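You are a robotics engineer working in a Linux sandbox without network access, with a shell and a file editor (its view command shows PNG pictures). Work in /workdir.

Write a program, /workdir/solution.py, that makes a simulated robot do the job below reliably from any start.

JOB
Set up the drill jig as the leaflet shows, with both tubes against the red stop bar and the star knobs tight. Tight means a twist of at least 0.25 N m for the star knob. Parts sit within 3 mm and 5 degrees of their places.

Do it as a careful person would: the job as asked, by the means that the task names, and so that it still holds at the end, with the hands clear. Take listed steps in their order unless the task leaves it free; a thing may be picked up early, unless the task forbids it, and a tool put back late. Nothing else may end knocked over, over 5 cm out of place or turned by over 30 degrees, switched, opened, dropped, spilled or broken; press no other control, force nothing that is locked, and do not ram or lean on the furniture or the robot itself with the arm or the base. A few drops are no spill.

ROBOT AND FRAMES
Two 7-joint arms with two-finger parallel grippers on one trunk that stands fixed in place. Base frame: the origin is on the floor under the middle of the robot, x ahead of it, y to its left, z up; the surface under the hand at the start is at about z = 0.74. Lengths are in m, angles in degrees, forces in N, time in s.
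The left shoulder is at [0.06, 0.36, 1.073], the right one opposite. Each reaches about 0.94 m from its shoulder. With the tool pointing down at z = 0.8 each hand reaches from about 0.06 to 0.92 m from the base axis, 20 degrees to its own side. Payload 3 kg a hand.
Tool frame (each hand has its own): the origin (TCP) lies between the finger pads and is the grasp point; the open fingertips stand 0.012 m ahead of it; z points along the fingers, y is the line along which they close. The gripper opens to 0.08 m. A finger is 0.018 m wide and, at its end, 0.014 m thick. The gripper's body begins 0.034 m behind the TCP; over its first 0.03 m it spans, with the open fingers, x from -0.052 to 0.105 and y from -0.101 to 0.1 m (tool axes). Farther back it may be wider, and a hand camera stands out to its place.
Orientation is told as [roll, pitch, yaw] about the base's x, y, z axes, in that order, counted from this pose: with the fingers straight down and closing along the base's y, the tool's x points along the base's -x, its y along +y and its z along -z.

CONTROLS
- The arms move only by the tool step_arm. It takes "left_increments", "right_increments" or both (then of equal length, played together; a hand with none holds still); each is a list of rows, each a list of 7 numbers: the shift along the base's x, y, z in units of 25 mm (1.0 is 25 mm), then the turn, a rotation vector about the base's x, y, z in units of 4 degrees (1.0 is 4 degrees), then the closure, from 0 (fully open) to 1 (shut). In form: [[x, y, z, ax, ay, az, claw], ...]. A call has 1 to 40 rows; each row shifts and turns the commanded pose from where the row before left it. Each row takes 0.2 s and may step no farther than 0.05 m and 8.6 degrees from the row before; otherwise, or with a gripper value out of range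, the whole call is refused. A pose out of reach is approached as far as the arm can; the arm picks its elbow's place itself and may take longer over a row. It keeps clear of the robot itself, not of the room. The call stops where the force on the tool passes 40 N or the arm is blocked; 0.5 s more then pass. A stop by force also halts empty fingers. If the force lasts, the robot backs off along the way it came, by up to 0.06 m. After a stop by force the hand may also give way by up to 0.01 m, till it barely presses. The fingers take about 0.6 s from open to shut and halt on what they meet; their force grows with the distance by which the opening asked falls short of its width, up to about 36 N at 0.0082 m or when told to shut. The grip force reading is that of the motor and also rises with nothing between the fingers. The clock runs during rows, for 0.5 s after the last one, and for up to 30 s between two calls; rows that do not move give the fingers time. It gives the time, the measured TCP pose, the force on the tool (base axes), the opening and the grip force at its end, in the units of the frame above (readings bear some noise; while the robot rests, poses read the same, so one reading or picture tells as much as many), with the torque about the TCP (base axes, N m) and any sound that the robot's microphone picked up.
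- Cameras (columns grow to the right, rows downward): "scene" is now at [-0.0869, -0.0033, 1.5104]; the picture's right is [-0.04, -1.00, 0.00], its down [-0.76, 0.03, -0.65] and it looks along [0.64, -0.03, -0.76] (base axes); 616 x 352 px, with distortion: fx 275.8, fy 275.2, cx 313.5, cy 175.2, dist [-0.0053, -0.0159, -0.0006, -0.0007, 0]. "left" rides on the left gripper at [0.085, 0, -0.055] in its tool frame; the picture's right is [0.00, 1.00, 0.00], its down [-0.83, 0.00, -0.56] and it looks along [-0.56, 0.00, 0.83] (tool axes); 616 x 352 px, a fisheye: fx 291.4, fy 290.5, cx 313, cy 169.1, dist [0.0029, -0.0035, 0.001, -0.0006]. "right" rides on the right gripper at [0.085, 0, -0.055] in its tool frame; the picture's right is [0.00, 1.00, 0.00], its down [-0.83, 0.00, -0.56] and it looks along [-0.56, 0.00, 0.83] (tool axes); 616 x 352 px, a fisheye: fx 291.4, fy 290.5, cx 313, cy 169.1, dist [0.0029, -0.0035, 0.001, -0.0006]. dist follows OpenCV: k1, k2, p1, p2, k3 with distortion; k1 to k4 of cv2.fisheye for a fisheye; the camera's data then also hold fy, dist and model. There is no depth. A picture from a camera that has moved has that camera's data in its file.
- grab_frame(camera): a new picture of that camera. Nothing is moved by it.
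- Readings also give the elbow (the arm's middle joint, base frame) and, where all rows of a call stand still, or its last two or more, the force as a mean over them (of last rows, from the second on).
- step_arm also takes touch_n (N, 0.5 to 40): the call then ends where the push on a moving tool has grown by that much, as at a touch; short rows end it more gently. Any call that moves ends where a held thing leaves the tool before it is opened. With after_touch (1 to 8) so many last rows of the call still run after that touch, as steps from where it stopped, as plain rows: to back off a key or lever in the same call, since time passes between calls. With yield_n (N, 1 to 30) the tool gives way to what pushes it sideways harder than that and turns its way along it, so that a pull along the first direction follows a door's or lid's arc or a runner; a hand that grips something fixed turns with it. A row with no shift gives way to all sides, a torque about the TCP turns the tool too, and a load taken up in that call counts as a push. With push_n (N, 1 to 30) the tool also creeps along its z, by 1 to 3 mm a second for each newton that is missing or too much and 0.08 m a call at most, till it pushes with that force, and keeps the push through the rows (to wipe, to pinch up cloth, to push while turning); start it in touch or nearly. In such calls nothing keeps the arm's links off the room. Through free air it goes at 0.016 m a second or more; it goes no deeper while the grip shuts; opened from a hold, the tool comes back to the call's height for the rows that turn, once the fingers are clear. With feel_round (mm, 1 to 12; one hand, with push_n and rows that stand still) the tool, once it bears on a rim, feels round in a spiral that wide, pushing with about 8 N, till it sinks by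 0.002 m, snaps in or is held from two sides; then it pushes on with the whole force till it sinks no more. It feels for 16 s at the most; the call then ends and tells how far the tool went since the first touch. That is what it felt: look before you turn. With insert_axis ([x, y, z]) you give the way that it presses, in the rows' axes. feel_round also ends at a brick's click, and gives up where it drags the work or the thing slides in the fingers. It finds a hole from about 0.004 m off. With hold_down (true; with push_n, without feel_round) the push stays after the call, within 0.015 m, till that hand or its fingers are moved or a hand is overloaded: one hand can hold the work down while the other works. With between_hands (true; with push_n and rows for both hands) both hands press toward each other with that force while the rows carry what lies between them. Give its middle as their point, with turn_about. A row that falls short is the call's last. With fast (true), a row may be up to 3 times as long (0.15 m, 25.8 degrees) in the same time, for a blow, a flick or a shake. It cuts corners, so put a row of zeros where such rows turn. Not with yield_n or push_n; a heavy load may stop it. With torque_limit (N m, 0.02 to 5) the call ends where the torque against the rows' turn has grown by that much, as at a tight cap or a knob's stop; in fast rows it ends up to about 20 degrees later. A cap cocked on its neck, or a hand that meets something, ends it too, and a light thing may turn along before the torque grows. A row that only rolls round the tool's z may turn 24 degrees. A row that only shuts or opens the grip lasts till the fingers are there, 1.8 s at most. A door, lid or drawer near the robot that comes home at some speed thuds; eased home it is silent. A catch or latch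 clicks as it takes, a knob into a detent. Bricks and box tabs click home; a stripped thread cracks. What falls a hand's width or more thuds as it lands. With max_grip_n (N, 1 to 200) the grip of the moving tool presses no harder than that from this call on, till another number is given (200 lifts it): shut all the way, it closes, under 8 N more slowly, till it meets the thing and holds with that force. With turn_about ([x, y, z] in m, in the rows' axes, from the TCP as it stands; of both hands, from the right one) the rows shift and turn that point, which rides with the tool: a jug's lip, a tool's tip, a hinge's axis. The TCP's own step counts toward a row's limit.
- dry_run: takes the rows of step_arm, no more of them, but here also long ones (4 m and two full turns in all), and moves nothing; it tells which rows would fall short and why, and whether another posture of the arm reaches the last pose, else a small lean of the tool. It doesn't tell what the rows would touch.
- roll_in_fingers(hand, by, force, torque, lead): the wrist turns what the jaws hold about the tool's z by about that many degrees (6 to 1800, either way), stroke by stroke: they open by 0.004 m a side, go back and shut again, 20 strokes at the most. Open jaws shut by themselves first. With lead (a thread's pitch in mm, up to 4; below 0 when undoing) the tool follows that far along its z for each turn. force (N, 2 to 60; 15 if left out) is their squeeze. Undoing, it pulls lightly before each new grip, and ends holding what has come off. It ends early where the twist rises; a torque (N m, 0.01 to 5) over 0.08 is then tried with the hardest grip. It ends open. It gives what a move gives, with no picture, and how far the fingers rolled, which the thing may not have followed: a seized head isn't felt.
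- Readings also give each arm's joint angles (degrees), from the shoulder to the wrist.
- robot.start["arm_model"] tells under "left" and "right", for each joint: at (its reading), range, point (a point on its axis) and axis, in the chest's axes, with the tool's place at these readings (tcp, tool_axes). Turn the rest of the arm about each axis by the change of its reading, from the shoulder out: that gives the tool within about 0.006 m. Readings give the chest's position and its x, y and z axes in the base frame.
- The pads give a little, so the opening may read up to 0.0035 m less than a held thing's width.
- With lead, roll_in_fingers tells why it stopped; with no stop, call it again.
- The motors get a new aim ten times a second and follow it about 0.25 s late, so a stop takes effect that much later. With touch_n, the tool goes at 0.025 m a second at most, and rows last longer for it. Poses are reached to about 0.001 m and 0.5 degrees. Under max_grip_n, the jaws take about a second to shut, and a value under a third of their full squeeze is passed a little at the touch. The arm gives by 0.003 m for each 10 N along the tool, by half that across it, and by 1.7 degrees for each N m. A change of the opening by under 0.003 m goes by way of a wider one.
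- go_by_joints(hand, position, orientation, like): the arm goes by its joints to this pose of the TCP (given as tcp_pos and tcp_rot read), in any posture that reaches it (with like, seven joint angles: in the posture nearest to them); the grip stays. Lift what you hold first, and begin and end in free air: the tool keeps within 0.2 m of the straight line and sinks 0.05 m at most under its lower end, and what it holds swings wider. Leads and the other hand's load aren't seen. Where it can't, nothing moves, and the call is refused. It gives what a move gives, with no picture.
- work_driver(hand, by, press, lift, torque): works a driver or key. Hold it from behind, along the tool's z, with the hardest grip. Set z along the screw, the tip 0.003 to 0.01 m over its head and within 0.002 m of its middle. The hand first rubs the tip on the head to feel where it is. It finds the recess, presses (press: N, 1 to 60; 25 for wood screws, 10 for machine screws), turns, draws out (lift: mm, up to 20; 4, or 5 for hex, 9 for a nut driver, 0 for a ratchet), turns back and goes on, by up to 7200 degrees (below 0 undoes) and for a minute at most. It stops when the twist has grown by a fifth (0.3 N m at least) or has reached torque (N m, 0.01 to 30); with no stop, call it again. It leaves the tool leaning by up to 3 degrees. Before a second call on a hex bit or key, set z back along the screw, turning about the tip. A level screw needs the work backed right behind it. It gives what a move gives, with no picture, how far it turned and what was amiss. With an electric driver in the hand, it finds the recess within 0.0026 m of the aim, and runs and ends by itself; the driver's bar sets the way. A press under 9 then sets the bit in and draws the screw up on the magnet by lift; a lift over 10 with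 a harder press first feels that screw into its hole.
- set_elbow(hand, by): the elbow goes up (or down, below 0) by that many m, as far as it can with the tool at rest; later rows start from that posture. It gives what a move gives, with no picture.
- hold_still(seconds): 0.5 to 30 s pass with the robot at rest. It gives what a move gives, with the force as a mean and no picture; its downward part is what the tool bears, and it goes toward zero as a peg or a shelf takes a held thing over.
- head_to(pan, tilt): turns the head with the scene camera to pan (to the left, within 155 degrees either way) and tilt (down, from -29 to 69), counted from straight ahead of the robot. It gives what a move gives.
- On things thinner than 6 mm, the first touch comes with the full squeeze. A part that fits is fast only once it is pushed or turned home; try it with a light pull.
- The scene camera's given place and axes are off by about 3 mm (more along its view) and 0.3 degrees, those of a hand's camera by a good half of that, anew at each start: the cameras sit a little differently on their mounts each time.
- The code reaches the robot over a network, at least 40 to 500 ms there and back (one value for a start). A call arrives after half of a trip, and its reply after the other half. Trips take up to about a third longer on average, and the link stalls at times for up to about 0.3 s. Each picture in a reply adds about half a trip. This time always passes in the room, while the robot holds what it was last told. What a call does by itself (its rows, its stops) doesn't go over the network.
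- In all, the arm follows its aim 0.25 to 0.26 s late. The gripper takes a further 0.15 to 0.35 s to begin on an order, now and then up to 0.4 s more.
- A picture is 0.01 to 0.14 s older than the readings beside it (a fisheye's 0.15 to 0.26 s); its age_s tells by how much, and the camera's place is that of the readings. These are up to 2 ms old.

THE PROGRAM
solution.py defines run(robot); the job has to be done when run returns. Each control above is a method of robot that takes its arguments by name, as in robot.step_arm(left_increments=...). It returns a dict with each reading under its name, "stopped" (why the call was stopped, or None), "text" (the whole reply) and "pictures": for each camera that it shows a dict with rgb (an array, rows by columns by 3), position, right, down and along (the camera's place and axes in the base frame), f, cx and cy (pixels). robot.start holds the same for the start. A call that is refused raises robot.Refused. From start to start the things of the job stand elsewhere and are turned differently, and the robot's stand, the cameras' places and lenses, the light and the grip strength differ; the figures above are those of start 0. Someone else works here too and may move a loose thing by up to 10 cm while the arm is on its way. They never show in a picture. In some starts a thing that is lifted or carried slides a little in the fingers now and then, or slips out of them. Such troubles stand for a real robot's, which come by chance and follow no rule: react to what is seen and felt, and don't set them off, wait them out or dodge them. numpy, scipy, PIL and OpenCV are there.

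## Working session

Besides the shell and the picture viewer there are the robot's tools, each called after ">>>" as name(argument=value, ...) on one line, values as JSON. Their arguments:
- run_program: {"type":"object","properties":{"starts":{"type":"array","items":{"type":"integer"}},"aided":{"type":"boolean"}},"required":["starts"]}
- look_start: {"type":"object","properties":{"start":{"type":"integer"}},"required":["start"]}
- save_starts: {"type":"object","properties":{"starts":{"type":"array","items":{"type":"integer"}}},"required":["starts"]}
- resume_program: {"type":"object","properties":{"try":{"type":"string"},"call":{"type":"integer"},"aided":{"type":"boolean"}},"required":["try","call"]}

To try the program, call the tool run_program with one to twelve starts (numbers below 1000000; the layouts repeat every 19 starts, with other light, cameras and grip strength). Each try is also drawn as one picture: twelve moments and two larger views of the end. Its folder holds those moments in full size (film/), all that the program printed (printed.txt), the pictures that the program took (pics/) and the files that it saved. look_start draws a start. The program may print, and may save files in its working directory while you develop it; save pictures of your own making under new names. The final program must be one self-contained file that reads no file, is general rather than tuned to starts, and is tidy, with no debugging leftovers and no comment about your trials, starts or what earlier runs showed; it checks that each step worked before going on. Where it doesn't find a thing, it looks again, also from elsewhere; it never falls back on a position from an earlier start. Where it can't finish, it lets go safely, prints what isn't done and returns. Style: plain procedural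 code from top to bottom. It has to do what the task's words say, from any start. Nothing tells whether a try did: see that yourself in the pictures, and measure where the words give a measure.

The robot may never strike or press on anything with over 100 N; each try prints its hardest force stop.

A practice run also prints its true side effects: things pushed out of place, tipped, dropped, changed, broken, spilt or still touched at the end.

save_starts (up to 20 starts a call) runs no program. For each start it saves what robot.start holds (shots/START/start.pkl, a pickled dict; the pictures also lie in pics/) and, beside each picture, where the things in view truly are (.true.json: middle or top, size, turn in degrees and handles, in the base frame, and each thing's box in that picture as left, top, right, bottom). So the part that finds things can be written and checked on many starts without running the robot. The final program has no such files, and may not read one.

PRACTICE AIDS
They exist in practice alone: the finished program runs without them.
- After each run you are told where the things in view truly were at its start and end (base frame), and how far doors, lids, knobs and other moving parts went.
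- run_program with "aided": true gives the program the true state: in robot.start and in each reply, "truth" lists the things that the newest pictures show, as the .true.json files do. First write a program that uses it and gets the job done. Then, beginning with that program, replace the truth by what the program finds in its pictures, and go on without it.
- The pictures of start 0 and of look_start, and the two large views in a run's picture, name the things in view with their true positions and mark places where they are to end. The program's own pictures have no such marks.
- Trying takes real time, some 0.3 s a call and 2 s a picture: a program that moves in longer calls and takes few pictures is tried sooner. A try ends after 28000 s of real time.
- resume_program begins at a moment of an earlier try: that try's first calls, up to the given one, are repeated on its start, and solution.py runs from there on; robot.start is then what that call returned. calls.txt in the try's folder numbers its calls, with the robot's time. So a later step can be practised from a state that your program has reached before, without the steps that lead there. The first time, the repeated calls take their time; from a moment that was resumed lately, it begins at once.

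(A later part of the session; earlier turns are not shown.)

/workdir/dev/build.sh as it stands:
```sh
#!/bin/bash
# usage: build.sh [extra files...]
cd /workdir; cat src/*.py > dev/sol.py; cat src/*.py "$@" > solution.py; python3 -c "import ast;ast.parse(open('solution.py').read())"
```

```bash
cd /workdir; cat src/60_handle.py
```

```text
# ---------------------------------------------------------------------------- picking up and carrying

LOOK_FROM = {"tube": 0.24, "strap": 0.17, "stop bar": 0.17}


def travel(hand, pose, like, load=np.zeros((0, 3))):
    """Takes the hand and its load to the pose: low, clear of the bench's edges, and round things rather than over."""
    make_way(hand)
    here, along = tool_pose(hand), np.linspace(0, 1, 25)
    points = np.vstack([load, hand_points(opening(hand))])
    yaw = 2 * math.degrees(math.atan2(*Rotation.from_matrix(pose[:3, :3] @ here[:3, :3].T).as_quat(True)[2:]))
    lean = np.radians(turn_between(here, turn("z", -yaw) @ pose))
    ways = []
    for swing, bow in itertools.product((yaw, yaw - math.copysign(360, yaw)), grid(150, 50)):
        way = np.array([placed_at(turn("z", s * swing) @ spin(s * lean) @ here,
                                  (1 - s) * here[:3, 3] + s * pose[:3, 3] + 4 * s * (1 - s) * bow) for s in along])
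        swept = np.array([apply(step, points) for step in way])
        under = swept[..., 2] - room_under(swept.reshape(-1, 3), world["maps"][-1]).reshape(len(way), -1)
        needed = way[:, 2, 3] + (np.maximum(under + 0.012, world["table"] + 0.045) - swept[..., 2]).max(1)
        needed = np.maximum.reduce([needed, np.r_[needed[0], needed[:-1]], np.r_[needed[1:], needed[-1]]])
        needed = needed.clip(min(here[2, 3], pose[2, 3]))
        way[:, 2, 3] = np.minimum(np.maximum.accumulate(needed), np.maximum.accumulate(needed[::-1])[::-1])
        risk = 1 + 4 * (under[1:, :len(load)] > world["table"] + MM).any(1)
        risk = risk + 12 * bool(len(load)) * ramp(from_edge(way[1:, :3, 3]), 0.14, 0.04)
        cost = np.linalg.norm(np.diff(way[:, :3, 3], axis=0), axis=1) @ risk + 3 * way[:, 2, 3].max()
        if abs(swing) < 330 and way[:, 2, 3].max() < world["table"] + 0.22:
            ways.append((cost + abs(swing) / 2000, swing, way))
    refusals = []
    for _, swing, way in sorted(ways, key=lambda item: item[0]):
        if refusals.count(swing) < 4:
            if in_reach(hand, *way, pose):
                if glide(hand, *way, pose, rest=3):
                    return True
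                if world["reading"]["stopped"]:
                    return False
                break
            refusals.append(swing)
    return go_to(hand, pose, like)


def lower(hand, pose, force):
    """Goes straight to a pose until the force is felt; tells whether it got there without."""
    return glide(hand, pose, stride=4 * MM, touch_n=force)


def let_go(hand, width):
    """Opens the fingers and lifts them along their own faces, so that they don't drag the part."""
    set_opening(hand, width)
    here = tool_pose(hand)
    up = unit(np.array([0, 0, 1]) - here[2, 1] * here[:3, 1])
    glide(hand, shift(*0.06 * up) @ here)


def note_failure(hold):
    world["failures"].append((hold["hand"], hold["tool"]))


def reach_down(hold):
    """Brings the empty fingers down into a hold; tells whether they got there without meeting anything."""
    hand, above = hold["hand"], shift(z=0.05) @ hold["tool"]
    set_opening(hand, hold["opening"])
    if travel(hand, above, hold["angles"]):
        settle(hand, above)
        if lower(hand, hold["tool"], 5):
            settle(hand, hold["tool"])
            return True
        let_go(hand, hold["opening"])
    note_failure(hold)
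    return False


def holding(hold):
    """Whether the fingers are as far apart as the part is wide."""
    return -3.5 * MM < opening(hold["hand"]) - hold["width"] < 2.5 * MM


def grip(hold):
    """Shuts the fingers, a few times over if the part has yet to swing round between them."""
    hand = hold["hand"]
    for _ in range(4):
        world["claw"][hand] = 1.0
        start = 1 - opening(hand) / 0.08
        play(hand, [row(hand)[:6] + [float(claw)] for claw in np.arange(max(start, 0), 1 - hold["width"] / 0.08, 0.08)]
             + [row(hand)] * 2)
        if opening(hand) < hold["width"] + 2.5 * MM:
            break
        set_opening(hand, min(opening(hand) + 6 * MM, hold["opening"]))
    return holding(hold)


def gripping(hand):
    """Whether there is anything at all between the shut fingers."""
    return world["claw"][hand] == 1 and opening(hand) > 3 * MM


def pick_up(thing, pick):
    """Looks at the part from close by and grips it. Returns its pose in the tool frame, or None."""
    hand, kind = pick["hand"], thing["kind"]
    misses = misses_at(kind, thing["pose"])
    attitude = turn("z", 50 * misses) @ pick["tool"]
    pictures = look_at(hand, middle_of(kind, thing["pose"]), LOOK_FROM.get(kind, 0.15), attitude)
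    if not pictures:
        note_failure(pick)
        return None
    pose, score = refit(pictures, thing)
    if score > CLOSE_SCORE[kind] * (0.6 if thing.get("fallen") else max(1 - 0.15 * misses, 0.7)):
        change, thing["pose"] = pose @ inverse(thing["pose"]), pose
        pick.update(tool=change @ pick["tool"], part=change @ pick["part"])
        if not reach_down(pick):
            return None
        miss = apply(inverse(tool_pose(hand)), pick["tool"][:3, 3])
        if grip(pick):
            return shift(miss[0], 0, miss[2]) @ inverse(pick["grasp"])
        let_go(hand, pick["opening"])
        note_failure(pick)
    world["misses"].append((kind, middle_of(kind, thing["pose"])))
    return None


def carry(kind, held, put, pose):
    """Takes the held part to a tool pose over the place where it is to go; tells whether it got there."""
    if travel(put["hand"], pose, put["angles"], apply(held, PART_POINTS[kind])):
        return True
    if gripping(put["hand"]):
        note_failure(put)
    return False


def spare_places(kind, pick):
    """Where a part can be got rid of as it is held: at free spots, or else where it came from."""
    choice = [(pick["name"], pick["grasp"], pick["width"], 0)]
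    puts = [dict(put, cost=put["cost"] + 2 * lie) for lie, stop in resting_holds(kind, choice, world["maps"])
            for put in stop.values() if put["hand"] == pick["hand"]]
    return sorted(puts, key=lambda put: put["cost"])[:1] + [pick]


def set_down(kind, held, puts):
    """Stands the held part on the bench at the first of the places that can be reached, and returns that."""
    for put in puts:
        if carry(kind, held, put, shift(z=0.025) @ put["tool"]) or not gripping(put["hand"]):
            break
    if gripping(put["hand"]):
        here = tool_pose(put["hand"])
        lower(put["hand"], placed_at(here, (*here[:2, 3], put["tool"][2, 3] - 0.008)), 4)
    return put


# ---------------------------------------------------------------------------- putting in place

# How far a part sinks from where it meets its pins, stud or hole.
ENTRY = {"saddle": 0.011, "stop bar": 0.011, "tube": 0.009, "strap": 0.0273, "black bush": 0.0115,
         "brass bush": 0.0115, "star knob": 0.0113}
THREAD_PITCH = 1.25
# How far a part may have slid down between the fingers.
SLIDE = 0.007


def come_down(hand, tool, height, depth, force):
    """Lines the tool up at a height over the pose and lowers it till it touches; returns how high it then is."""
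    above = shift(z=height) @ tool
    glide(hand, above, stride=0.01, rest=2)
    settle(hand, above)
    lower(hand, shift(z=-depth) @ tool, force)
    return tool_pose(hand)[2, 3] - tool[2, 3]


def press_home(put, tool, entry):
    """Lowers the held part into its seat, where the tool has that pose; tells whether it got there."""
    hand = put["hand"]
    for feel in ({}, {"feel_round": 4}):
        if come_down(hand, tool, entry + SLIDE, 3 * MM, 6) > 1.5 * MM and holding(put):
            play(hand, [row(hand)] * 8, push_n=15, insert_axis=[0, 0, -1], **feel)
        if not holding(put) or tool_pose(hand)[2, 3] - tool[2, 3] < SLIDE:
            return holding(put)
    return False


def tighten(hand):
    """Turns the knob between the fingers down its stud; tells whether it ended tight."""
    for _ in range(6):
        reply = order("roll_in_fingers", hand=hand, by=1800, lead=THREAD_PITCH, torque=0.45, force=20)
        world["claw"][hand] = 1 - opening(hand) / 0.08
        if reply["stopped"]:
            twist = re.search(r"at about ([\d.]+) N m", reply["stopped"])
            return float(twist[1]) > 0.3 if twist else "rose to the torque" in reply["stopped"]
    return False


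def put_in_place(kind, held, put):
    """Takes the held part to its seat; tells whether it was felt to go home."""
    hand, tool = put["hand"], put["part"] @ inverse(held)
    if not (carry(kind, held, put, shift(z=ENTRY[kind] + 0.02) @ tool) and holding(put)):
        return False
    if kind == "star knob":
        come_down(hand, tool, ENTRY[kind] + SLIDE, -3 * MM, 4)
        return holding(put) and tighten(hand)
    if kind == "tube":
        short = shift(*-5 * MM * world["plate"][:3, 1]) @ tool
        return come_down(hand, short, ENTRY[kind] + SLIDE, 3 * MM, 3) < SLIDE + 2 * MM and holding(put)
    return press_home(put, tool, ENTRY[kind])


def move_part(thing, pick, put, to_goal):
    """Moves a loose part as planned; tells whether it was then seen where it was put."""
    hand, kind = pick["hand"], thing["kind"]
    held = pick_up(thing, pick)
    if held is None:
        return False
    world["maps"] = height_maps(without(thing))
    home = to_goal and put_in_place(kind, held, put)
    if not home and gripping(hand):
        put = set_down(kind, held, [put] * (not to_goal) + spare_places(kind, pick))
    lost = not home and not gripping(hand)
    high = home and tool_pose(hand)[2, 3] - put["tool"][2, 3] > 3 * MM
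    thing.update(pose=tool_pose(hand) @ held if lost else put["part"], leaning=False, fallen=False, moved=True)
    let_go(hand, min(0.08, max(opening(hand), pick["width"]) + 2 * RELEASE_GAP))
    world["maps"] = height_maps(world["things"])
    if lost or high:
        return False
    set_opening(hand, 0.08)
    pose, score = refit([take_picture(hand)], thing)
    if score < (SEATED_SCORE if home else CLOSE_SCORE)[kind] or home and not in_seat(kind, pose, put["part"]):
        return False
    thing["pose"] = put["part"] if home else pose
    return True


def sweep(thing):
    """Moves a part that can't be gripped toward the open with the fingertips; tells whether that was tried."""
    stroke = way_to_sweep(thing)
    if stroke is None:
        return False
    hold, sink, way = stroke
    hand = hold["hand"]
    if reach_down(hold):
        if sink:
            lower(hand, shift(z=-sink - 4 * MM) @ hold["tool"], 4)
        start = tool_pose(hand)
        glide(hand, shift(*way) @ start, stride=3 * MM, touch_n=12)
        thing["pose"] = shift(*(tool_pose(hand) - start)[:3, 3]) @ thing["pose"]
        let_go(hand, 0)
        note_failure(hold)
        world["maps"] = height_maps(world["things"])
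    return True


# ---------------------------------------------------------------------------- finishing a seated part

def best_hold(poses, choices, maps_without, maps=None):
    return min(holds(poses, choices, maps_without, maps).values(), key=lambda hold: hold["cost"], default=None)


def push_to_bar(tube):
    """Pushes a tube's free end with the shut fingertips until it bears on the stop bar; tells whether it got there.

    The bar stands loosely on its pins and would tip before it could be felt, so the push is measured instead.
    """
    choices = [((roll, yaw), turn("y", roll) @ shift(0, -0.127, 0.004) @ turn("z", yaw) @ DOWN, 0, abs(roll) / 30)
               for roll in (0, -15, 15, -30, 30) for yaw in (90, -90)]
    hold = best_hold([tube["pose"]], choices, world["maps"])
    if hold is None or not reach_down(dict(hold, opening=0)):
        return False
    hand, toward = hold["hand"], tube["pose"][:3, 1]
    goal = tube["pose"][:3, 3] - (SHAPES["tube"]["corners"][:, 1].max() + FINGER_HALF_WIDTH) * toward
    blocked = None
    for _ in range(10):
        short = (goal - tool_pose(hand)[:3, 3]) @ toward
        if blocked or short < 0.3 * MM:
            break
        stroke = max(short - 2.5 * MM, 0.5 * short)
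        count = math.ceil(stroke / (2 * MM))
        blocked = play(hand, [row(hand, toward * stroke / count)] * count + [row(hand)], touch_n=10)
    glide(hand, hold["tool"], shift(z=0.06) @ hold["tool"], stride=0.02)
    return short < 1.5 * MM


def try_tightness(knob):
    """Takes hold of a knob on its stud afresh and turns it; tells whether it is tight."""
    hold = best_hold(alike("star knob", knob["pose"]), grasps("star knob", False), height_maps(without(knob)), world["maps"])
    if hold is None or not reach_down(hold):
        return False
    tight = grip(hold) and tighten(hold["hand"])
    let_go(hold["hand"], hold["opening"])
    return tight


def square_up(thing):
    """Looks at a fitted part and, while it sits askew, grips it in the middle to set it right; tells whether it is."""
    kind, corners = thing["kind"], SHAPES[thing["kind"]]["corners"]
    poses, choices = alike(kind, thing["pose"]), grasps(kind, True)[:len(TILTS)]
    hold = best_hold(poses, choices, height_maps(without(thing)), world["maps"])
    view = hold or best_hold([shift(z=0.1) @ pose for pose in poses], choices, world["maps"])
    for _ in range(3):
        pictures = view and look_at(view["hand"], middle_of(kind, thing["pose"]), LOOK_FROM[kind], view["tool"])
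        stray = apply(refit(pictures, thing)[0], corners) - apply(thing["pose"], corners) if pictures else np.inf
        if np.abs(stray).max() < 2 * MM:
            return True
        if not (pictures and hold and reach_down(hold)):
            break
        grip(hold)
        let_go(hold["hand"], hold["opening"])
    return False
```

```bash
cd /workdir; cat src/70_job.py; cat src/37_hunt.py
```

```text
# ---------------------------------------------------------------------------- the job

# The leaflet's steps: the part, and its seat on the plate (x, y, z in mm, and its turn).
# The knobs' twist draws the nearer tube toward the bar, so that one is pushed a little less.
STEPS = ([("saddle", x, y, 0, 90) for x in (34, -34) for y in (80, -80)] + [("stop bar", 0, 108.5, 0, 90)]
         + [("tube", 34, 1.2, 34.2, 0), ("tube", -34, 0.8, 34.2, 0)] + [("strap", 0, y, 42.7, 90) for y in (42, -42)]
         + [(kind, x, y, 47.2, 0) for kind, y in (("black bush", 42), ("brass bush", -42)) for x in (34, -34)]
         + [("star knob", 0, y, 58.7, 0) for y in (42, -42)])


def seat_of(step):
    _, x, y, z, yaw = step
    return world["plate"] @ shift(x * MM, y * MM, z * MM) @ turn("z", yaw)


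def get_ready(robot):
    """Finds the plate, calibrates the hands' cameras on it and finds the parts; tells whether that worked."""
    world.update(robot=robot, reading=robot.start, arms=robot.start["arm_model"],
                 chest=np.array(robot.start["chest position"]), claw={hand: 0.0 for hand in HANDS},
                 mount={}, wood={}, table=0.74, plate=shift(1, 0, 0.756), things=[], failures=[], misses=[])
    world["maps"] = height_maps([])
    for hand in HANDS:
        park(hand)
    if not find_plate():
        return False
    world["maps"] = height_maps(world["things"])
    if not calibrate_hands():
        return False
    take_stock()
    return True


def fetch_out_early():
    """Moves to a free spot each part that the jig would hem in by the time that it is needed."""
    for thing in parts("loose"):
        kind = thing["kind"]
        last = max(number for number, step in enumerate(STEPS) if step[0] == kind)
        jig = parts("fixed") + [{"kind": step[0], "pose": seat_of(step)} for step in STEPS[:last]]
        if any(thing is other for other in world["things"]) and not ways_to_grip(thing, jig):
            move = cheapest(ways_aside(thing))
            if move and not move_part(*move[1:]):
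                find_again(thing, seat_of(STEPS[last]))


def secure(thing, seat):
    """Finishes a part that sits in its seat; tells whether it is then done."""
    thing["pose"] = seat
    world["maps"] = height_maps(world["things"])
    if thing["kind"] == "tube":
        return push_to_bar(thing)
    return thing["kind"] != "star knob" or try_tightness(thing)


def seated(kind, seat):
    return next((thing for thing in parts("loose", kind) if in_seat(kind, thing["pose"], seat)), None)


def make_ready(kind, seat):
    """Sets right what the part is to be put on, and the tubes and the bar before they are clamped."""
    if kind == "star knob" and not parts("fitted", kind):
        for tube in parts("fitted", "tube"):
            tube["doubtful"] = not push_to_bar(tube)
    bars = parts("fitted", "stop bar") if kind in ("strap", "star knob") and not parts("fitted", kind) else []
    straps = [strap for strap in parts("fitted", "strap") if length(strap["pose"][:2, 3] - seat[:2, 3]) < 0.05]
    for thing in bars + straps:
        thing["doubtful"] = not square_up(thing)


def do_step(step):
    """Gets a part into its seat, looking and planning afresh after each mishap; tells whether it is there."""
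    kind, seat = step[0], seat_of(step)
    mishaps = 0
    for _ in range(30):
        thing = seated(kind, seat)
        if thing and secure(thing, seat):
            thing["state"] = "fitted"
            return True
        if not thing:
            make_ready(kind, seat)
            move = plan(kind, seat)
            if move and move_part(*move[1:]):
                continue
            stuck = (part for part in parts("loose", kind) if not part.get("fallen") or sweep(part))
            thing = move[1] if move else next(stuck, None)
        mishaps += 1 if thing else 5
        if mishaps > 14 or thing and not find_again(thing, seat):
            break
        if not thing or mishaps % 5 == 0 and not seated(kind, seat):
            take_stock()
    return False


def run(robot):
    if not get_ready(robot):
        print("Nothing is done: the jig's plate was not found.")
        return
    fetch_out_early()
    left_to_do = list(STEPS)
    while left_to_do and do_step(left_to_do[0]):
        left_to_do.pop(0)
    for hand in HANDS:
        park(hand)
    for kind, x, y, _, _ in left_to_do:
        print(f"Not done: the {kind} at ({x}, {y}) mm on the plate.")
    for thing in parts("fitted"):
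        if thing.get("doubtful"):
            print(f"Not sure: a {thing['kind']} is fitted, but may be off its place.")
# ---------------------------------------------------------------------------- finding a part that has fallen

def without_known(picture):
    """The picture with the edges that the known things account for toned down."""
    known = np.zeros(picture["free"].shape, np.uint8)
    for thing in world["things"]:
        solids = SHAPES[thing["kind"]]["solids"]
        if thing["state"] == "fixed":
            solids = [solid for solid in solids if thing["kind"] == "leaflet" or not is_floor(solid)]
            _, pixels, normals, _ = seen_edges(picture, SHAPES[thing["kind"]], thing["pose"])
            along = 4 * normals[:, ::-1] * (1, -1)
            cv2.polylines(known, np.stack([pixels - along, pixels + along], 1).round().astype(np.int32), False, 1, 4)
        known |= silhouette(picture, solids, thing["pose"], 2)
    return dict(picture, edges=picture["edges"] * (1 - 0.7 * known[..., None].astype(np.float32)))


def odd_spots(pictures, area, blur):
    """The places at which edges of all directions gather in every picture, best first."""
    xs, ys = (np.arange(low, high, 2 * CELL) for low, high in zip(*area))
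    cells = np.stack(np.meshgrid(xs, ys, world["table"] + np.array([0.01, 0.026, 0.05, 0.08]), indexing="ij"), -1)
    total, weights = 0, 0.5
    for picture in pictures:
        strength = np.linalg.norm(picture["edges"], axis=2)
        one_way = np.linalg.norm(cv2.GaussianBlur(picture["edges"] * strength[..., None] ** 2, (0, 0), blur), axis=2)
        mixed = np.sqrt((cv2.GaussianBlur(strength ** 3, (0, 0), blur) - one_way).clip(0))
        pixels = project(picture, cells)
        weight = sample(picture["free"], pixels)
        total, weights = total + weight * sample(mixed, pixels), weights + weight
    score = (total / weights).max(2).astype(np.float32)
    peaks = np.argwhere((score >= cv2.dilate(score, np.ones((7, 7)))) & (score > 0.4 * score.max()))
    return [(xs[i], ys[j]) for i, j in sorted(peaks, key=lambda peak: -score[tuple(peak)])]


def tumble(views, form, material, pose, cover):
    """Tips and shifts a pose step by step toward the one that agrees best with the pictures."""
    offsets = grid(4, 2, (-6, -3, 0, 3, 6))
    for step in (16, 16, 12, 8, 8):
        middle = apply(pose, form["middle"])
        trials = [pose] + [moved(pose, middle, pose[:3, :3], np.r_[0, 0, 0, sign * step * axis])
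                           for axis in np.eye(3) for sign in (1, -1)]
        scores = np.array([agreement(views, form, trial, material, offsets, cover) for trial in trials])
        i, j = np.unravel_index(scores.argmax(), scores.shape)
        pose = shift(*offsets[j]) @ trials[i]
    return align(views[0], form, pose, (4, 4, 4, 8, 8, 8), cover=cover)


def evidence(views, form, material, pose, cover):
    """A score in which each edge of the shape counts for the pose if it shows, and against it if not."""
    total = 0
    for picture in views[0]:
        _, pixels, normals, _ = seen_edges(picture, form, pose, cover)
        if len(pixels):
            total += (edge_match(picture, pixels, normals) - 0.25) @ sample(picture["free"], pixels)
    total /= len(views[0]) * (len(form["points"]) - 0.85 * form["smooth"].sum())
    return agreement(views, form, pose, material, cover=cover)[0] / 2 + 2 * total


def fallen_material(kind):
    return "not wood" if kind in ("saddle", "star knob") else MATERIALS[kind]


def fit_at_seat(pictures, kind, seat):
    """A part that sits in its seat or has caught on top of it, or None."""
    pose, score = refit(pictures, {"kind": kind, "pose": seat})
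    if score > 0.9 * SEATED_SCORE[kind] and in_seat(kind, pose, seat):
        return {"kind": kind, "pose": pose, "state": "loose"}
    form, material = SHAPES[kind], fallen_material(kind)
    views, cover = best_views(pictures, seat[:3, 3]), cover_near(world["things"], seat[:2, 3])
    rises = (0.4, 1) if views[0] and kind != "tube" else ()
    poses = [tumble(views, form, material, shift(z=rise * ENTRY[kind]) @ seat, cover) for rise in rises]
    caught = distinct(kind, [(evidence(views, form, material, pose, cover), pose) for pose in poses], SURE_SCORE)
    return dict(caught[0], leaning=True, fallen=True) if caught else None


def fit_fallen(pictures, kind, spots, starts=()):
    """Parts of a kind near the spots, best first, whether they lie flat or lean on something."""
    form, material = SHAPES[kind], fallen_material(kind)
    pictures = [without_known(picture) for picture in pictures]
    heights = height_maps(world["things"])[1]
    found, leaning = [], []
    for x, y, *rough in spots:
        views, cover = best_views(pictures, np.array([x, y, world["table"] + 0.02])), cover_near(world["things"], (x, y))
        if kind == "tube":
            flat, free = [fit_tube(pictures, x, y, *rough)[1]] if rough else [], []
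        else:
            floors = floor_heights((x, y))
            top = min(world["table"] + 0.08, -room_under(grid(form["radius"] / MM, 3) + (x, y, 0), heights).min())
            flat, raised = ([pose for _, pose in fit_part(pictures, kind, material, x, y, levels, grid(14, 2))]
                            for levels in (floors, np.arange(floors[-1] + 0.014, top + 0.004, 0.014)))
            free = flat[:5] + raised[:2]
        free = [tumble(views, form, material, start, cover) for start in free + list(starts)]
        found += [(evidence(views, form, material, pose, cover) - doubt, pose) for poses, doubt in ((flat, 0), (free, 0.08))
                  for pose in poses if room_under(apply(pose, PART_POINTS[kind]), heights).min() < 4 * MM]
        leaning += free
    return [dict(part, leaning=kind != "tube" and any(part["pose"] is pose for pose in leaning))
            for part in distinct(kind, found, FAINT_SCORE)]


def hunt(pictures, kind, area):
    """The likeliest places in the area for a part that isn't among the known things."""
    its_like = [thing for thing in world["things"] if thing["kind"] == kind]
    if kind == "tube":
        spots = list(itertools.islice(coloured_spots(pictures, kind, area, its_like, (0, 0.035)), 30))
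    else:
        spots = list(itertools.islice(coloured_spots(pictures, kind, area, world["things"]), 3))
        spots += odd_spots([without_known(picture) for picture in pictures], area, 500 * SHAPES[kind]["radius"])[:6]
    return fit_fallen(pictures, kind, spots)[:3]
```

```bash
cd /workdir; cat src/30_arm.py; cat src/25_room.py
```

```text
# ---------------------------------------------------------------------------- readings and simple moves

def order(control, **arguments):
    """Calls one of the robot's controls and keeps its readings. A refusal counts as a stop."""
    try:
        reply = getattr(world["robot"], control)(**arguments)
    except world["robot"].Refused as refusal:
        return {"stopped": f"refused: {refusal}"}
    if "left_tcp_pos" in reply:
        world["reading"] = reply
    return reply


def tool_pose(hand):
    pose = shift(*world["reading"][hand + "_tcp_pos"])
    pose[:3, :3] = Rotation.from_euler("xyz", world["reading"][hand + "_tcp_rot"], degrees=True).as_matrix()
    return pose @ DOWN


def opening(hand):
    return world["reading"][hand + "_opening"]


def joints(hand):
    return np.array(world["reading"][hand + "_joint angles"])


def take_picture(camera):
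    return develop(order("grab_frame", camera=camera)["pictures"][camera], camera)


def row(hand, move=(0, 0, 0), rotation=(0, 0, 0)):
    return [float(v) for v in (*np.divide(move, 0.025), *np.divide(rotation, 4), world["claw"][hand])]


def rows_through(hand, poses, stride=0.04):
    rows, here = [], tool_pose(hand)
    for pose in poses:
        move, rotation = pose[:3, 3] - here[:3, 3], turn_between(here, pose)
        count = max(1, math.ceil(length(move) / stride), math.ceil(length(rotation) / 8))
        rows += [row(hand, move / count, rotation / count)] * count
        here = pose
    return rows


def play(hand, rows, **options):
    """Runs the rows; returns why they were stopped, or None."""
    for first in range(0, len(rows), 40):
        stopped = order("step_arm", **{hand + "_increments": rows[first:first + 40]}, **options)["stopped"]
        if stopped:
            return stopped
    return None


def arrived(hand, pose, within=6 * MM):
    here = tool_pose(hand)
    return length(here[:3, 3] - pose[:3, 3]) < within and length(turn_between(here, pose)) < 3


def glide(hand, *poses, stride=0.04, rest=0, **options):
    """Moves in straight lines through the poses; tells whether the last one was reached."""
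    for _ in range(2):
        if play(hand, rows_through(hand, poses, stride) + [row(hand)] * rest, **options):
            return False
        if arrived(hand, poses[-1]):
            return True
        if length(tool_pose(hand)[:3, 3] - poses[-1][:3, 3]) > 0.02:
            break
        poses = poses[-1:]
    return False


def settle(hand, pose, within=0.6 * MM, tries=5):
    """Takes out the millimetre or two by which a move misses its aim."""
    for _ in range(tries):
        here = tool_pose(hand)
        miss, twist = pose[:3, 3] - here[:3, 3], turn_between(here, pose)
        if length(miss[:2]) < within and abs(miss[2]) < 2 * within and length(twist) < 0.6:
            break
        if length(miss) > 0.01 or length(twist) > 5 or play(hand, [row(hand, 0.7 * miss, 0.7 * twist)]):
            break


def set_opening(hand, width):
    world["claw"][hand] = float(np.clip(1 - width / 0.08, 0, 1))
    if abs(opening(hand) - width) > MM:
        play(hand, [row(hand)] * 2)


def in_reach(hand, *poses):
    rows, here = [], tool_pose(hand)
    for pose in poses:
        rows.append(row(hand, pose[:3, 3] - here[:3, 3], turn_between(here, pose)))
        here = pose
    return "every row is in reach" in order("dry_run", **{hand + "_increments": rows})


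# ---------------------------------------------------------------------------- the arm's postures

def shoulder_of(hand):
    return world["chest"] + world["arms"][hand]["point"][0]


def arm_chain(hand, angles):
    """For rows of joint angles: the tool's axes and place, and each joint's axis and place."""
    arm = world["arms"][hand]
    rotation, offset = np.tile(np.eye(3), (len(angles), 1, 1)), np.zeros((len(angles), 3)) + world["chest"]
    axes, points = [], []
    for axis, point, change in zip(unit(np.array(arm["axis"])), arm["point"], np.radians(angles - arm["at"]).T):
        axes.append(rotation @ axis)
        points.append(rotation @ point + offset)
        cross = np.cross(np.eye(3), axis)
        rotation = rotation @ (np.eye(3) + np.sin(change)[:, None, None] * cross
                               + (1 - np.cos(change))[:, None, None] * (cross @ cross))
        offset = points[-1] - rotation @ point
    return (rotation @ np.transpose(arm["tool_axes"]), rotation @ arm["tcp"] + offset,
            np.stack(axes, 1), np.stack(points, 1))


def reach_from(hand, poses, angles):
    """Bends each row of joint angles toward its pose; returns them and what they miss in metres."""
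    low, high = np.transpose(world["arms"][hand]["range"])
    angles, misses = angles.copy(), np.ones(len(angles))
    for _ in range(30):
        busy = misses > 0.2 * MM
        if not busy.any():
            break
        rotation, place, axes, points = arm_chain(hand, angles[busy])
        twist = Rotation.from_matrix(poses[busy, :3, :3] @ rotation.transpose(0, 2, 1)).as_rotvec()
        miss = np.c_[poses[busy, :3, 3] - place, 0.2 * twist]
        gains = np.concatenate([np.cross(axes, place[:, None] - points), 0.2 * axes], 2)
        gains *= np.where((angles[busy] <= low + 3) | (angles[busy] >= high - 3), 0.2, 1)[..., None]
        step = gains @ np.linalg.solve(gains.transpose(0, 2, 1) @ gains + 2e-4 * np.eye(6), miss[..., None])
        step = np.degrees(step[..., 0])
        step /= np.maximum(1, np.abs(step).max(1, keepdims=True) / 25)
        angles[busy], misses[busy] = np.clip(angles[busy] + step, low + 3, high - 3), np.linalg.norm(miss, axis=1)
    return angles, misses


def postures(hand, poses):
    """The easiest joint angles for each pose, and their strain (infinite when out of reach)."""
    poses = np.array(poses)
    arm = world["arms"][hand]
    low, high = np.transpose(arm["range"])
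    shoulder = shoulder_of(hand)
    away = poses[:, :3, 3] - shoulder
    bearing = np.degrees(np.arctan2(away[:, 1], away[:, 0])) * arm["axis"][0][2]
    seeds = []
    for swing in (0, -50, 50):
        seed = np.tile([0.0, 15, swing, 125, 0, 40, (low[6] + high[6]) / 2], (len(poses), 1))
        seed[:, 0] = bearing - swing
        rotation, _, axes, _ = arm_chain(hand, seed)
        twist = Rotation.from_matrix(poses[:, :3, :3] @ rotation.transpose(0, 2, 1)).as_rotvec(degrees=True)
        seed[:, 6] = np.clip(seed[:, 6] + np.sum(twist * axes[:, 6], 1), low[6] + 10, high[6] - 10)
        seeds.append(seed)
    angles, miss = reach_from(hand, np.tile(poses, (len(seeds), 1, 1)), np.vstack(seeds))
    rotation, place, _, points = arm_chain(hand, angles)
    room = np.minimum(angles - low, high - angles)
    stretch = np.linalg.norm(points[:, 4] - shoulder, axis=1)
    # With the wrist in a column round the shoulder, the arm is folded too tightly to lift the hand.
    fold, cramp = (np.linalg.norm((p - shoulder)[:, :2], axis=1) for p in (points[:, 4], place - 0.2 * rotation[..., 2]))
    strain = (3 * (ramp(room, 25, 3) ** 2).sum(1) + 3 * ramp(stretch, 0.69, 0.72) ** 2 + 12 * ramp(cramp, 0.35, 0.28)
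              + (angles[:, 2] / 70) ** 2 + (angles[:, 4] / 80) ** 2)
    wrist_room = np.minimum(*[room_under(p, world["maps"][-1]) for p in (points[:, 4], (points[:, 4] + points[:, 3]) / 2)])
    strain[(miss > MM) | (stretch > 0.714) | (fold < 0.23) | (np.abs(angles[:, 4]) > 135) | (wrist_room < 0.07)] = np.inf
    strain, angles = strain.reshape(len(seeds), -1), angles.reshape(len(seeds), -1, 7)
    best, each = strain.argmin(0), np.arange(len(poses))
    return angles[best, each], strain[best, each]


def swing_to(hand, pose, like):
    """Goes to the pose by the joints, in a posture like the given one."""
    angles = reach_from(hand, pose[None], like[None])[0][0]
    aim = pose @ DOWN
    order("go_by_joints", hand=hand, position=aim[:3, 3].tolist(), like=angles.tolist(),
          orientation=Rotation.from_matrix(aim[:3, :3]).as_euler("xyz", degrees=True).tolist())
    return arrived(hand, pose)


def staging(hand, pose, height):
    """The pose raised to the height and kept off the shoulder and the leaflet, where the hand can swing freely."""
    (x, y, z), shoulder = pose[:3, 3], shoulder_of(hand)
    nearest = shoulder[0] + math.sqrt(max(0.38 ** 2 - (y - shoulder[1]) ** 2, 0))
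    return placed_at(pose, (np.clip(x, nearest, world["plate"][0, 3] + 0.04), y, max(z, height)))


def withdraw(hand, height):
    here = tool_pose(hand)
    stage = staging(hand, here, height)
    if not arrived(hand, stage):
        glide(hand, placed_at(here, (*here[:2, 3], stage[2, 3])), stage)


def go_to(hand, pose, like=None):
    """Takes the hand to the pose by a way above everything on the bench."""
    if like is None:
        angles, strain = postures(hand, [pose])
        if not np.isfinite(strain[0]):
            return False
        like = angles[0]
    make_way(hand)
    height = world["table"] + 0.2
    withdraw(hand, height)
    stage = staging(hand, pose, height)
    return swing_to(hand, stage, like) and glide(hand, placed_at(pose, (*pose[:2, 3], stage[2, 3])), pose, rest=3)


def park(hand):
    home = placed_at(DOWN, (0.42, 0.5 * SIDE[hand], 1.06))
    if not arrived(hand, home, 0.03):
        withdraw(hand, world["table"] + 0.24)
        if not swing_to(hand, home, postures(hand, [home])[0][0]):
            glide(hand, home)


def make_way(hand):
    park("right" if hand == "left" else "left")


def viewing(place, distance, attitude):
    """The tool pose with that attitude whose camera looks at the place from the distance."""
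    return placed_at(attitude, place - attitude[:3, :3] @ (CAMERA_PLACE + distance * CAMERA_VIEW))


def look_at(hand, place, distance, attitude):
    """A picture of the place, in a list, with the tool as near to the attitude as reach and room allow."""
    outward = heading(place - shoulder_of(hand))
    poses, costs = [], []
    set_opening(hand, 0.08)
    for lean, yaw, nearer in itertools.product((0, 12, 24, 36, -12), (0, -25, 25, -60, 60, -110, 110, 180), (1, 0.85)):
        leaning = turn("z", outward) @ turn("y", -lean) @ turn("z", yaw - outward) @ attitude
        poses.append(viewing(place, distance * nearer, leaning))
        costs.append(abs(lean) / 20 + math.sqrt(abs(yaw) / 30) + 5 * (1 - nearer))
    angles, strain = postures(hand, poses)
    costs = costs + strain + [np.inf if clearance(pose, opening(hand), world["maps"]) < 8 else 0 for pose in poses]
    for i in np.argsort(costs)[:3]:
        if np.isfinite(costs[i]) and go_to(hand, poses[i], angles[i]):
            return [take_picture(hand)]
    return []


# ---------------------------------------------------------------------------- room for the hand

MARGINS = (0, 2, 4, 6, 8, 12)
BODY_POINTS = np.vstack([skin(HAND_BODY[:3], 7), skin(HAND_BODY[3:], 14)])
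FINGER_POINTS = skin(fingers(0.02), 4)


def cells_of(points):
    """Row and column of each point in the maps of heights."""
    corner = world["plate"][:2, 3] - (0.45, 0.8)
    return np.clip(np.round((points[..., :2] - corner) / CELL).astype(int), 0, (499, 799))


def places_of(cells):
    return world["plate"][:2, 3] - (0.45, 0.8) + cells * CELL


def height_maps(things):
    """How high the things reach over each cell of the bench, once for each margin round them."""
    heights = np.full((500, 800), world["table"], np.float32)
    heights[cells_of(world["plate"][:3, 3] + BINS_BEHIND)[0]:] += BINS_HEIGHT
    for thing in things:
        pose = thing["pose"]
        for solid in SHAPES[thing["kind"]]["solids"]:
            span = cells_of(apply(pose, solid["corners"]))
            box = tuple(slice(low, high + 1) for low, high in zip(span.min(0), span.max(0)))
            normals = solid["normals"] @ pose[:3, :3].T
            room = solid["offsets"] + normals @ pose[:3, 3] - places_of(np.dstack(np.mgrid[box])) @ normals[:, :2].T
            slope = np.where(np.abs(normals[:, 2]) < 1e-6, 1e-6, normals[:, 2])
            top, bottom = (room / slope)[..., slope > 0].min(-1), (room / slope)[..., slope < 0].max(-1)
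            heights[box] = np.maximum(heights[box], np.where(top > bottom, top, 0))
    return [cv2.dilate(heights, cv2.getStructuringElement(cv2.MORPH_ELLIPSE, (margin + 1,) * 2)) for margin in MARGINS]


def room_under(points, heights):
    rows, columns = cells_of(points).T
    return points[:, 2] - heights[rows, columns]


def hand_points(width):
    spread = FINGER_POINTS + np.sign(FINGER_POINTS) * (0, width / 2 - 0.01, 0)
    return np.vstack([spread, BODY_POINTS])


def clearance(pose, width, maps):
    """By how many millimetres sideways the hand, so far open, clears the things; below zero where it meets one."""
    points = apply(pose, hand_points(width))
    lowest = points[:, 2] - np.where(np.arange(len(points)) < len(FINGER_POINTS), 1, 3) * MM
    rows, columns = cells_of(points).T
    clear = -1
    for margin, heights in zip(MARGINS, maps):
        if (lowest < heights[rows, columns]).any():
            break
        clear = margin
    return clear
```

```bash
cd /workdir; cat dev/odd.sh dev/mkdrop.sh dev/resume.py dev/trace.py; ls runs/029_start97; wc -l runs/029_start97/log.txt runs/029_start95/log.txt
```

```text
#!/bin/bash
# odd.sh run-folder... : the unusual lines of the logs
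for d in "$@"; do echo "== $d"; grep -n "passed its limit\|blocked\|left the tool\|REFUSED\|pick_up  -> None\|plan  -> None\|SOUND\|take_stock $\|missing {'\|Traceback\|hunt\|DROPPED\|TRUE \[\|find_parts\|GLIDE\|END" $d/log.txt | cut -c1-${W:-170} | head -${N:-40}; done
#!/bin/bash
# mkdrop.sh p seed from kinds -> /tmp/drop.py
(echo; echo "DROP_P, DROP_SEED, DROP_FROM, DROP_KINDS = $1, $2, $3, ${4:-None}"; cat /workdir/dev/drop.py) > /tmp/drop.py
"""resume.py world_NN_callC.pkl [steps] [extra.py ...]: builds a solution.py that goes on from that state"""
import sys, base64, re, subprocess, zlib
import pickle
f = sys.argv[1]; w = pickle.load(open(f, 'rb')); w = w.get('world', w)
n = sum(t['state'] == 'fitted' for t in w['things']); call = int(re.search(r'(\d+)\.pkl', f)[1]); count = int(sys.argv[2]) if len(sys.argv) > 2 else 99
blob = base64.b64encode(zlib.compress(pickle.dumps(w))).decode()
open('/tmp/resume_block.py', 'w').write(f'''

import base64, zlib
def get_ready(robot):
    world.update(pickle.loads(zlib.decompress(base64.b64decode("{blob}"))), robot=robot, reading=robot.start)
    world["maps"] = height_maps(world["things"]); _T["calls"] = {call}
    return True
def fetch_out_early(): pass
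_ALL = list(STEPS)
def run(robot):
    get_ready(robot)
    try:
        if missing_parts(): take_stock()
        for step in _ALL[{n}:{n + count}]:
            if not do_step(step): print("Not done", step); break
    except Exception: _say(traceback.format_exc()); raise
    for hand in HANDS: park(hand)
    _say("END")
''')
subprocess.run(['/workdir/dev/build.sh', 'dev/trace.py', *sys.argv[3:], '/tmp/resume_block.py'])
print('resume at call', call)


# ======================================================================== development trace
import pickle, time, warnings, traceback
warnings.simplefilter('ignore')
_T = {"calls": 0, "pics": 0, "depth": 0, "n": 0, "truth": {}}
def _f(v):
    if isinstance(v, np.ndarray) and v.shape == (4, 4):
        return "P" + str(np.round(v[:3, 3] * 1000, 1).tolist()) + str(np.round(Rotation.from_matrix(v[:3, :3]).as_euler("xyz", degrees=True)).astype(int).tolist())
    if isinstance(v, np.ndarray): return str(np.round(v, 4).tolist()) if v.size < 10 else "arr"
    if isinstance(v, (float, np.floating)): return "%.3g" % v
        if "rgb" in v: return "pic"
        if "kind" in v: return v["kind"] + ":" + v.get("state", "") + _f(v["pose"])
        if "hand" in v: return "{%s c%.1f w%.0f/%.0f %s}" % (v["hand"], v["cost"], v["width"] * 1000, v["opening"] * 1000, _f(v["tool"] @ DOWN))
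        return "dict"
    if isinstance(v, (list, tuple)): return "(" + ", ".join(_f(x) for x in v[:6]) + ")"
    return str(v)
def _say(*a):
    with open("log.txt", "a") as f:
        print(" " * _T["depth"] + "[%d %.0fs]" % (_T["calls"], world.get("reading", {}).get("t", 0)), *a, file=f)
def _rel(hand):
    t = inverse(world["plate"]) @ tool_pose(hand) @ DOWN; r = world["reading"]
    return hand[0].upper() + _f(t) + " F" + str(r[hand + "_wrist_force"]) + " op%.1f g%.0f" % (r[hand + "_opening"] * 1000, r[hand + "_finger_force"])
_order = order
def order(control, **a):
    _T["calls"] += 1
    r = _order(control, **a)
    if str(r.get("stopped")).startswith("refused"):
        _say("REFUSED", control, r["stopped"][:200]); return r
    hand = a.get("hand") or ("left" if "left_increments" in a else "right")
    extra = {k: v for k, v in a.items() if not k.endswith("increments") and k != "insert_axis"}
    if control == "grab_frame":
        _T["pics"] += 1
        _T["truths"] = (_T.get("truths", []) + [r.get("truth") or []])[-3:]
    elif control == "dry_run":
        if "every row is in reach" not in r: _say("dry_run:", str(r)[:120].replace("\n", " "))
    elif r.get("stopped") or (control == "step_arm" and extra) or control == "roll_in_fingers":
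        more = {k: v for k, v in r.items() if not k.startswith(("left", "right", "chest", "head", "pictures", "text", "truth", "stopped", "stops so")) and k != "t"}
        _say(control, extra if control == "step_arm" else "", _rel(hand), "STOP " + r["stopped"].replace("the force on the tool changed by as much as was asked", "touch").split("; the commanded")[0][:150] if r.get("stopped") else "", more or "")
    elif any("sound" in k or "heard" in k for k in r):
        _say("SOUND", {k: v for k, v in r.items() if "sound" in k or "heard" in k})
    return r
def _trace(name, show_args=True, quiet=False):
    inner = globals()[name]
    def outer(*a, **k):
        t = time.process_time()
        if not quiet: _say(name, _f(a) if show_args else "")
        _T["depth"] += 1
        try: r = inner(*a, **k)
        finally: _T["depth"] -= 1
        _say(name, _f(a) if quiet and show_args else "", "->", _f(r), "cpu%.0f" % (time.process_time() - t) if time.process_time() - t > 3 else "")
        return r
    globals()[name] = outer
for _n in "find_again take_stock do_step move_part fetch_out_early".split():
    if _n in globals(): _trace(_n, _n in ("do_step", "find_again"))
for _n in "find_plate calibrate feel_plate plan pick_up carry put_in_place set_down push_to_bar square_up try_tightness sweep way_to_sweep".split():
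    if _n in globals(): _trace(_n, False, True)
_glide = glide
def glide(hand, *poses, **k):
    ok = _glide(hand, *poses, **k)
    if not ok and not world["reading"].get("stopped"):
        here = tool_pose(hand)
        _say("GLIDE MISS", hand, np.round((poses[-1][:3, 3] - here[:3, 3]) * 1000, 1), np.round(turn_between(here, poses[-1]), 1), _f(here @ DOWN), joints(hand), world["reading"]["text"][:200].split("\nt:")[0].replace("\n", " | "))
    return ok
def _slim(p): return {k: p[k] for k in ("rgb", "f", "fy", "cx", "cy", "dist", "model", "camera", "carrier", "pose", "free")}
def _state(): return {k: v for k, v in world.items() if k not in ("robot", "reading", "maps")}
def _keep(name, **data):
    _T["n"] += 1
    pickle.dump(dict(data, world=_state(), truth=list({str(t["centre"]): t for ts in _T.get("truths", []) for t in ts}.values())), open("%s_%03d.pkl" % (name, _T["calls"]), "wb"))
_refit = refit
def refit(pictures, thing):
    pose, score = _refit(pictures, thing)
    _say("refit", thing["kind"], len(pictures), "moved", np.round((pose[:3, 3] - thing["pose"][:3, 3]) * 1000, 1), np.round(turn_between(thing["pose"], pose), 1), "score %.2f" % score, _f(pose))
    _keep("refit", pics=[_slim(p) for p in pictures], thing=thing, pose=pose, score=score)
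    return pose, score
_find_parts = find_parts
def find_parts(pictures, kind, count, area):
    found = _find_parts(pictures, kind, count, area)
    if len(pictures) >= 6 and kind == next(iter(missing_parts()), None) and _T.get("kept") != _T["calls"]:
        _T["kept"] = _T["calls"]; _keep("survey", pics=[_slim(p) for p in pictures])
    return found
def _report(name, pictures, kind, found, **more):
    if len(pictures) < 6: _keep(name, pics=[_slim(p) for p in pictures], kind=kind, found=found, **more)
    near = [t for ts in _T.get("truths", []) for t in ts if kind.split()[-1] in t["name"].split()[-1] and not any(length(middle_of(o["kind"], o["pose"]) - t["centre"]) < 0.008 for o in world["things"])]
    tr = near[-1] if near else None
    _say("hunt" if name == "hunt" else "hunt close", kind, "TRUE %s tilt %s" % (np.round(apply(inverse(world["plate"]), np.array(tr["centre"])) * 1000).astype(int).tolist(), tr["tilt"]) if tr else "", "|",
         "  ".join("%.2f/%s/%d%s" % (t["score"], "%.1f" % (length(middle_of(kind, t["pose"]) - tr["centre"]) * 1000) if tr else np.round(middle_of(kind, t["pose"]) * 1000).astype(int).tolist(), angle(t["pose"][:3, 2], (0, 0, 1)), "L" * t.get("leaning", 0)) for t in found[:3]))
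_hunt, _fit_fallen = hunt, fit_fallen
def hunt(pictures, kind, area):
    _T["hunting"] = True; found = _hunt(pictures, kind, area); _T["hunting"] = False
    _report("hunt", pictures, kind, found, area=area)
    return found
def fit_fallen(pictures, kind, spots, starts=()):
    found = _fit_fallen(pictures, kind, spots, starts)
    if not _T.get("hunting"): _report("close", pictures, kind, found, place=np.r_[spots[0][:2], 0.76], starts=starts)
    return found
_carry = carry
def carry(kind, held, put, pose):
    def look():
        if "truth" not in world["reading"] or not gripping(put["hand"]): return
        picture = take_picture(put["hand"]); tool = tool_pose(put["hand"]); tr = _truth(kind, tool[:3, 3])
        if tr: _say("TRUE in hand", kind, np.round((apply(inverse(tool), np.array(tr["centre"])) - middle_of(kind, held)) * 1000, 1), "tilt", tr["tilt"], "yaw", tr["yaw"], "op%.1f" % (opening(put["hand"]) * 1000))
        _keep("hand", pics=[_slim(picture)], kind=kind, held=held, tool=tool, opening=opening(put["hand"]))
    look(); r = _carry(kind, held, put, pose); look()
    return r
def _truth(kind, near):
    things = [t for t in world["reading"].get("truth") or [] if kind.split()[-1] in t["name"].split()[-1]]
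    return min(things, key=lambda t: length(np.array(t["centre"]) - near)) if things else None
_stock = take_stock
def take_stock(*a):
    _stock(*a)
    for th in parts("loose"): _say("   ", _f(th))
    _say("missing", missing_parts())
_step = do_step
def do_step(step):
    pickle.dump(_state(), open("world_%02d_call%d.pkl" % (STEPS.index(step), _T["calls"]), "wb"))
    return _step(step)
_run = run
def run(robot):
    try: _run(robot)
    except Exception: _say(traceback.format_exc()); raise
    _say("END")
calls.txt
close_1007.pkl
close_1119.pkl
close_1175.pkl
close_1229.pkl
close_1286.pkl
close_151.pkl
close_193.pkl
close_316.pkl
close_385.pkl
close_418.pkl
close_451.pkl
close_485.pkl
close_522.pkl
close_591.pkl
close_629.pkl
close_671.pkl
close_711.pkl
close_744.pkl
close_813.pkl
close_848.pkl
close_881.pkl
close_913.pkl
film
film.png
hand_1063.pkl
hand_1067.pkl
hand_107.pkl
hand_110.pkl
hand_164.pkl
hand_207.pkl
hand_211.pkl
hand_228.pkl
hand_232.pkl
hand_251.pkl
hand_257.pkl
hand_284.pkl
hand_287.pkl
hand_331.pkl
hand_334.pkl
hand_354.pkl
hand_682.pkl
hand_924.pkl
hand_927.pkl
hand_945.pkl
hand_948.pkl
hand_972.pkl
hunt_1107.pkl
hunt_139.pkl
hunt_181.pkl
hunt_304.pkl
hunt_373.pkl
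hunt_406.pkl
hunt_439.pkl
hunt_473.pkl
hunt_510.pkl
hunt_579.pkl
hunt_617.pkl
hunt_659.pkl
hunt_699.pkl
hunt_732.pkl
hunt_801.pkl
hunt_836.pkl
hunt_869.pkl
hunt_901.pkl
hunt_995.pkl
log.txt
pics
printed.txt
refit_095.pkl
refit_1055.pkl
refit_1084.pkl
refit_121.pkl
refit_126.pkl
refit_156.pkl
refit_181.pkl
refit_198.pkl
refit_216.pkl
refit_221.pkl
refit_238.pkl
refit_243.pkl
refit_271.pkl
refit_276.pkl
refit_292.pkl
refit_320.pkl
refit_342.pkl
refit_347.pkl
refit_373.pkl
refit_406.pkl
refit_439.pkl
refit_473.pkl
refit_510.pkl
refit_579.pkl
refit_617.pkl
refit_659.pkl
refit_675.pkl
refit_801.pkl
refit_917.pkl
refit_932.pkl
refit_936.pkl
refit_958.pkl
refit_963.pkl
refit_995.pkl
solution.py
survey_092.pkl
survey_1050.pkl
survey_1162.pkl
survey_1216.pkl
survey_1273.pkl
survey_566.pkl
survey_788.pkl
world_00_call92.pkl
world_01_call121.pkl
world_02_call238.pkl
world_03_call271.pkl
world_04_call342.pkl
world_05_call958.pkl
world_06_call1094.pkl
  430 runs/029_start97/log.txt
  530 runs/029_start95/log.txt
  960 total
```

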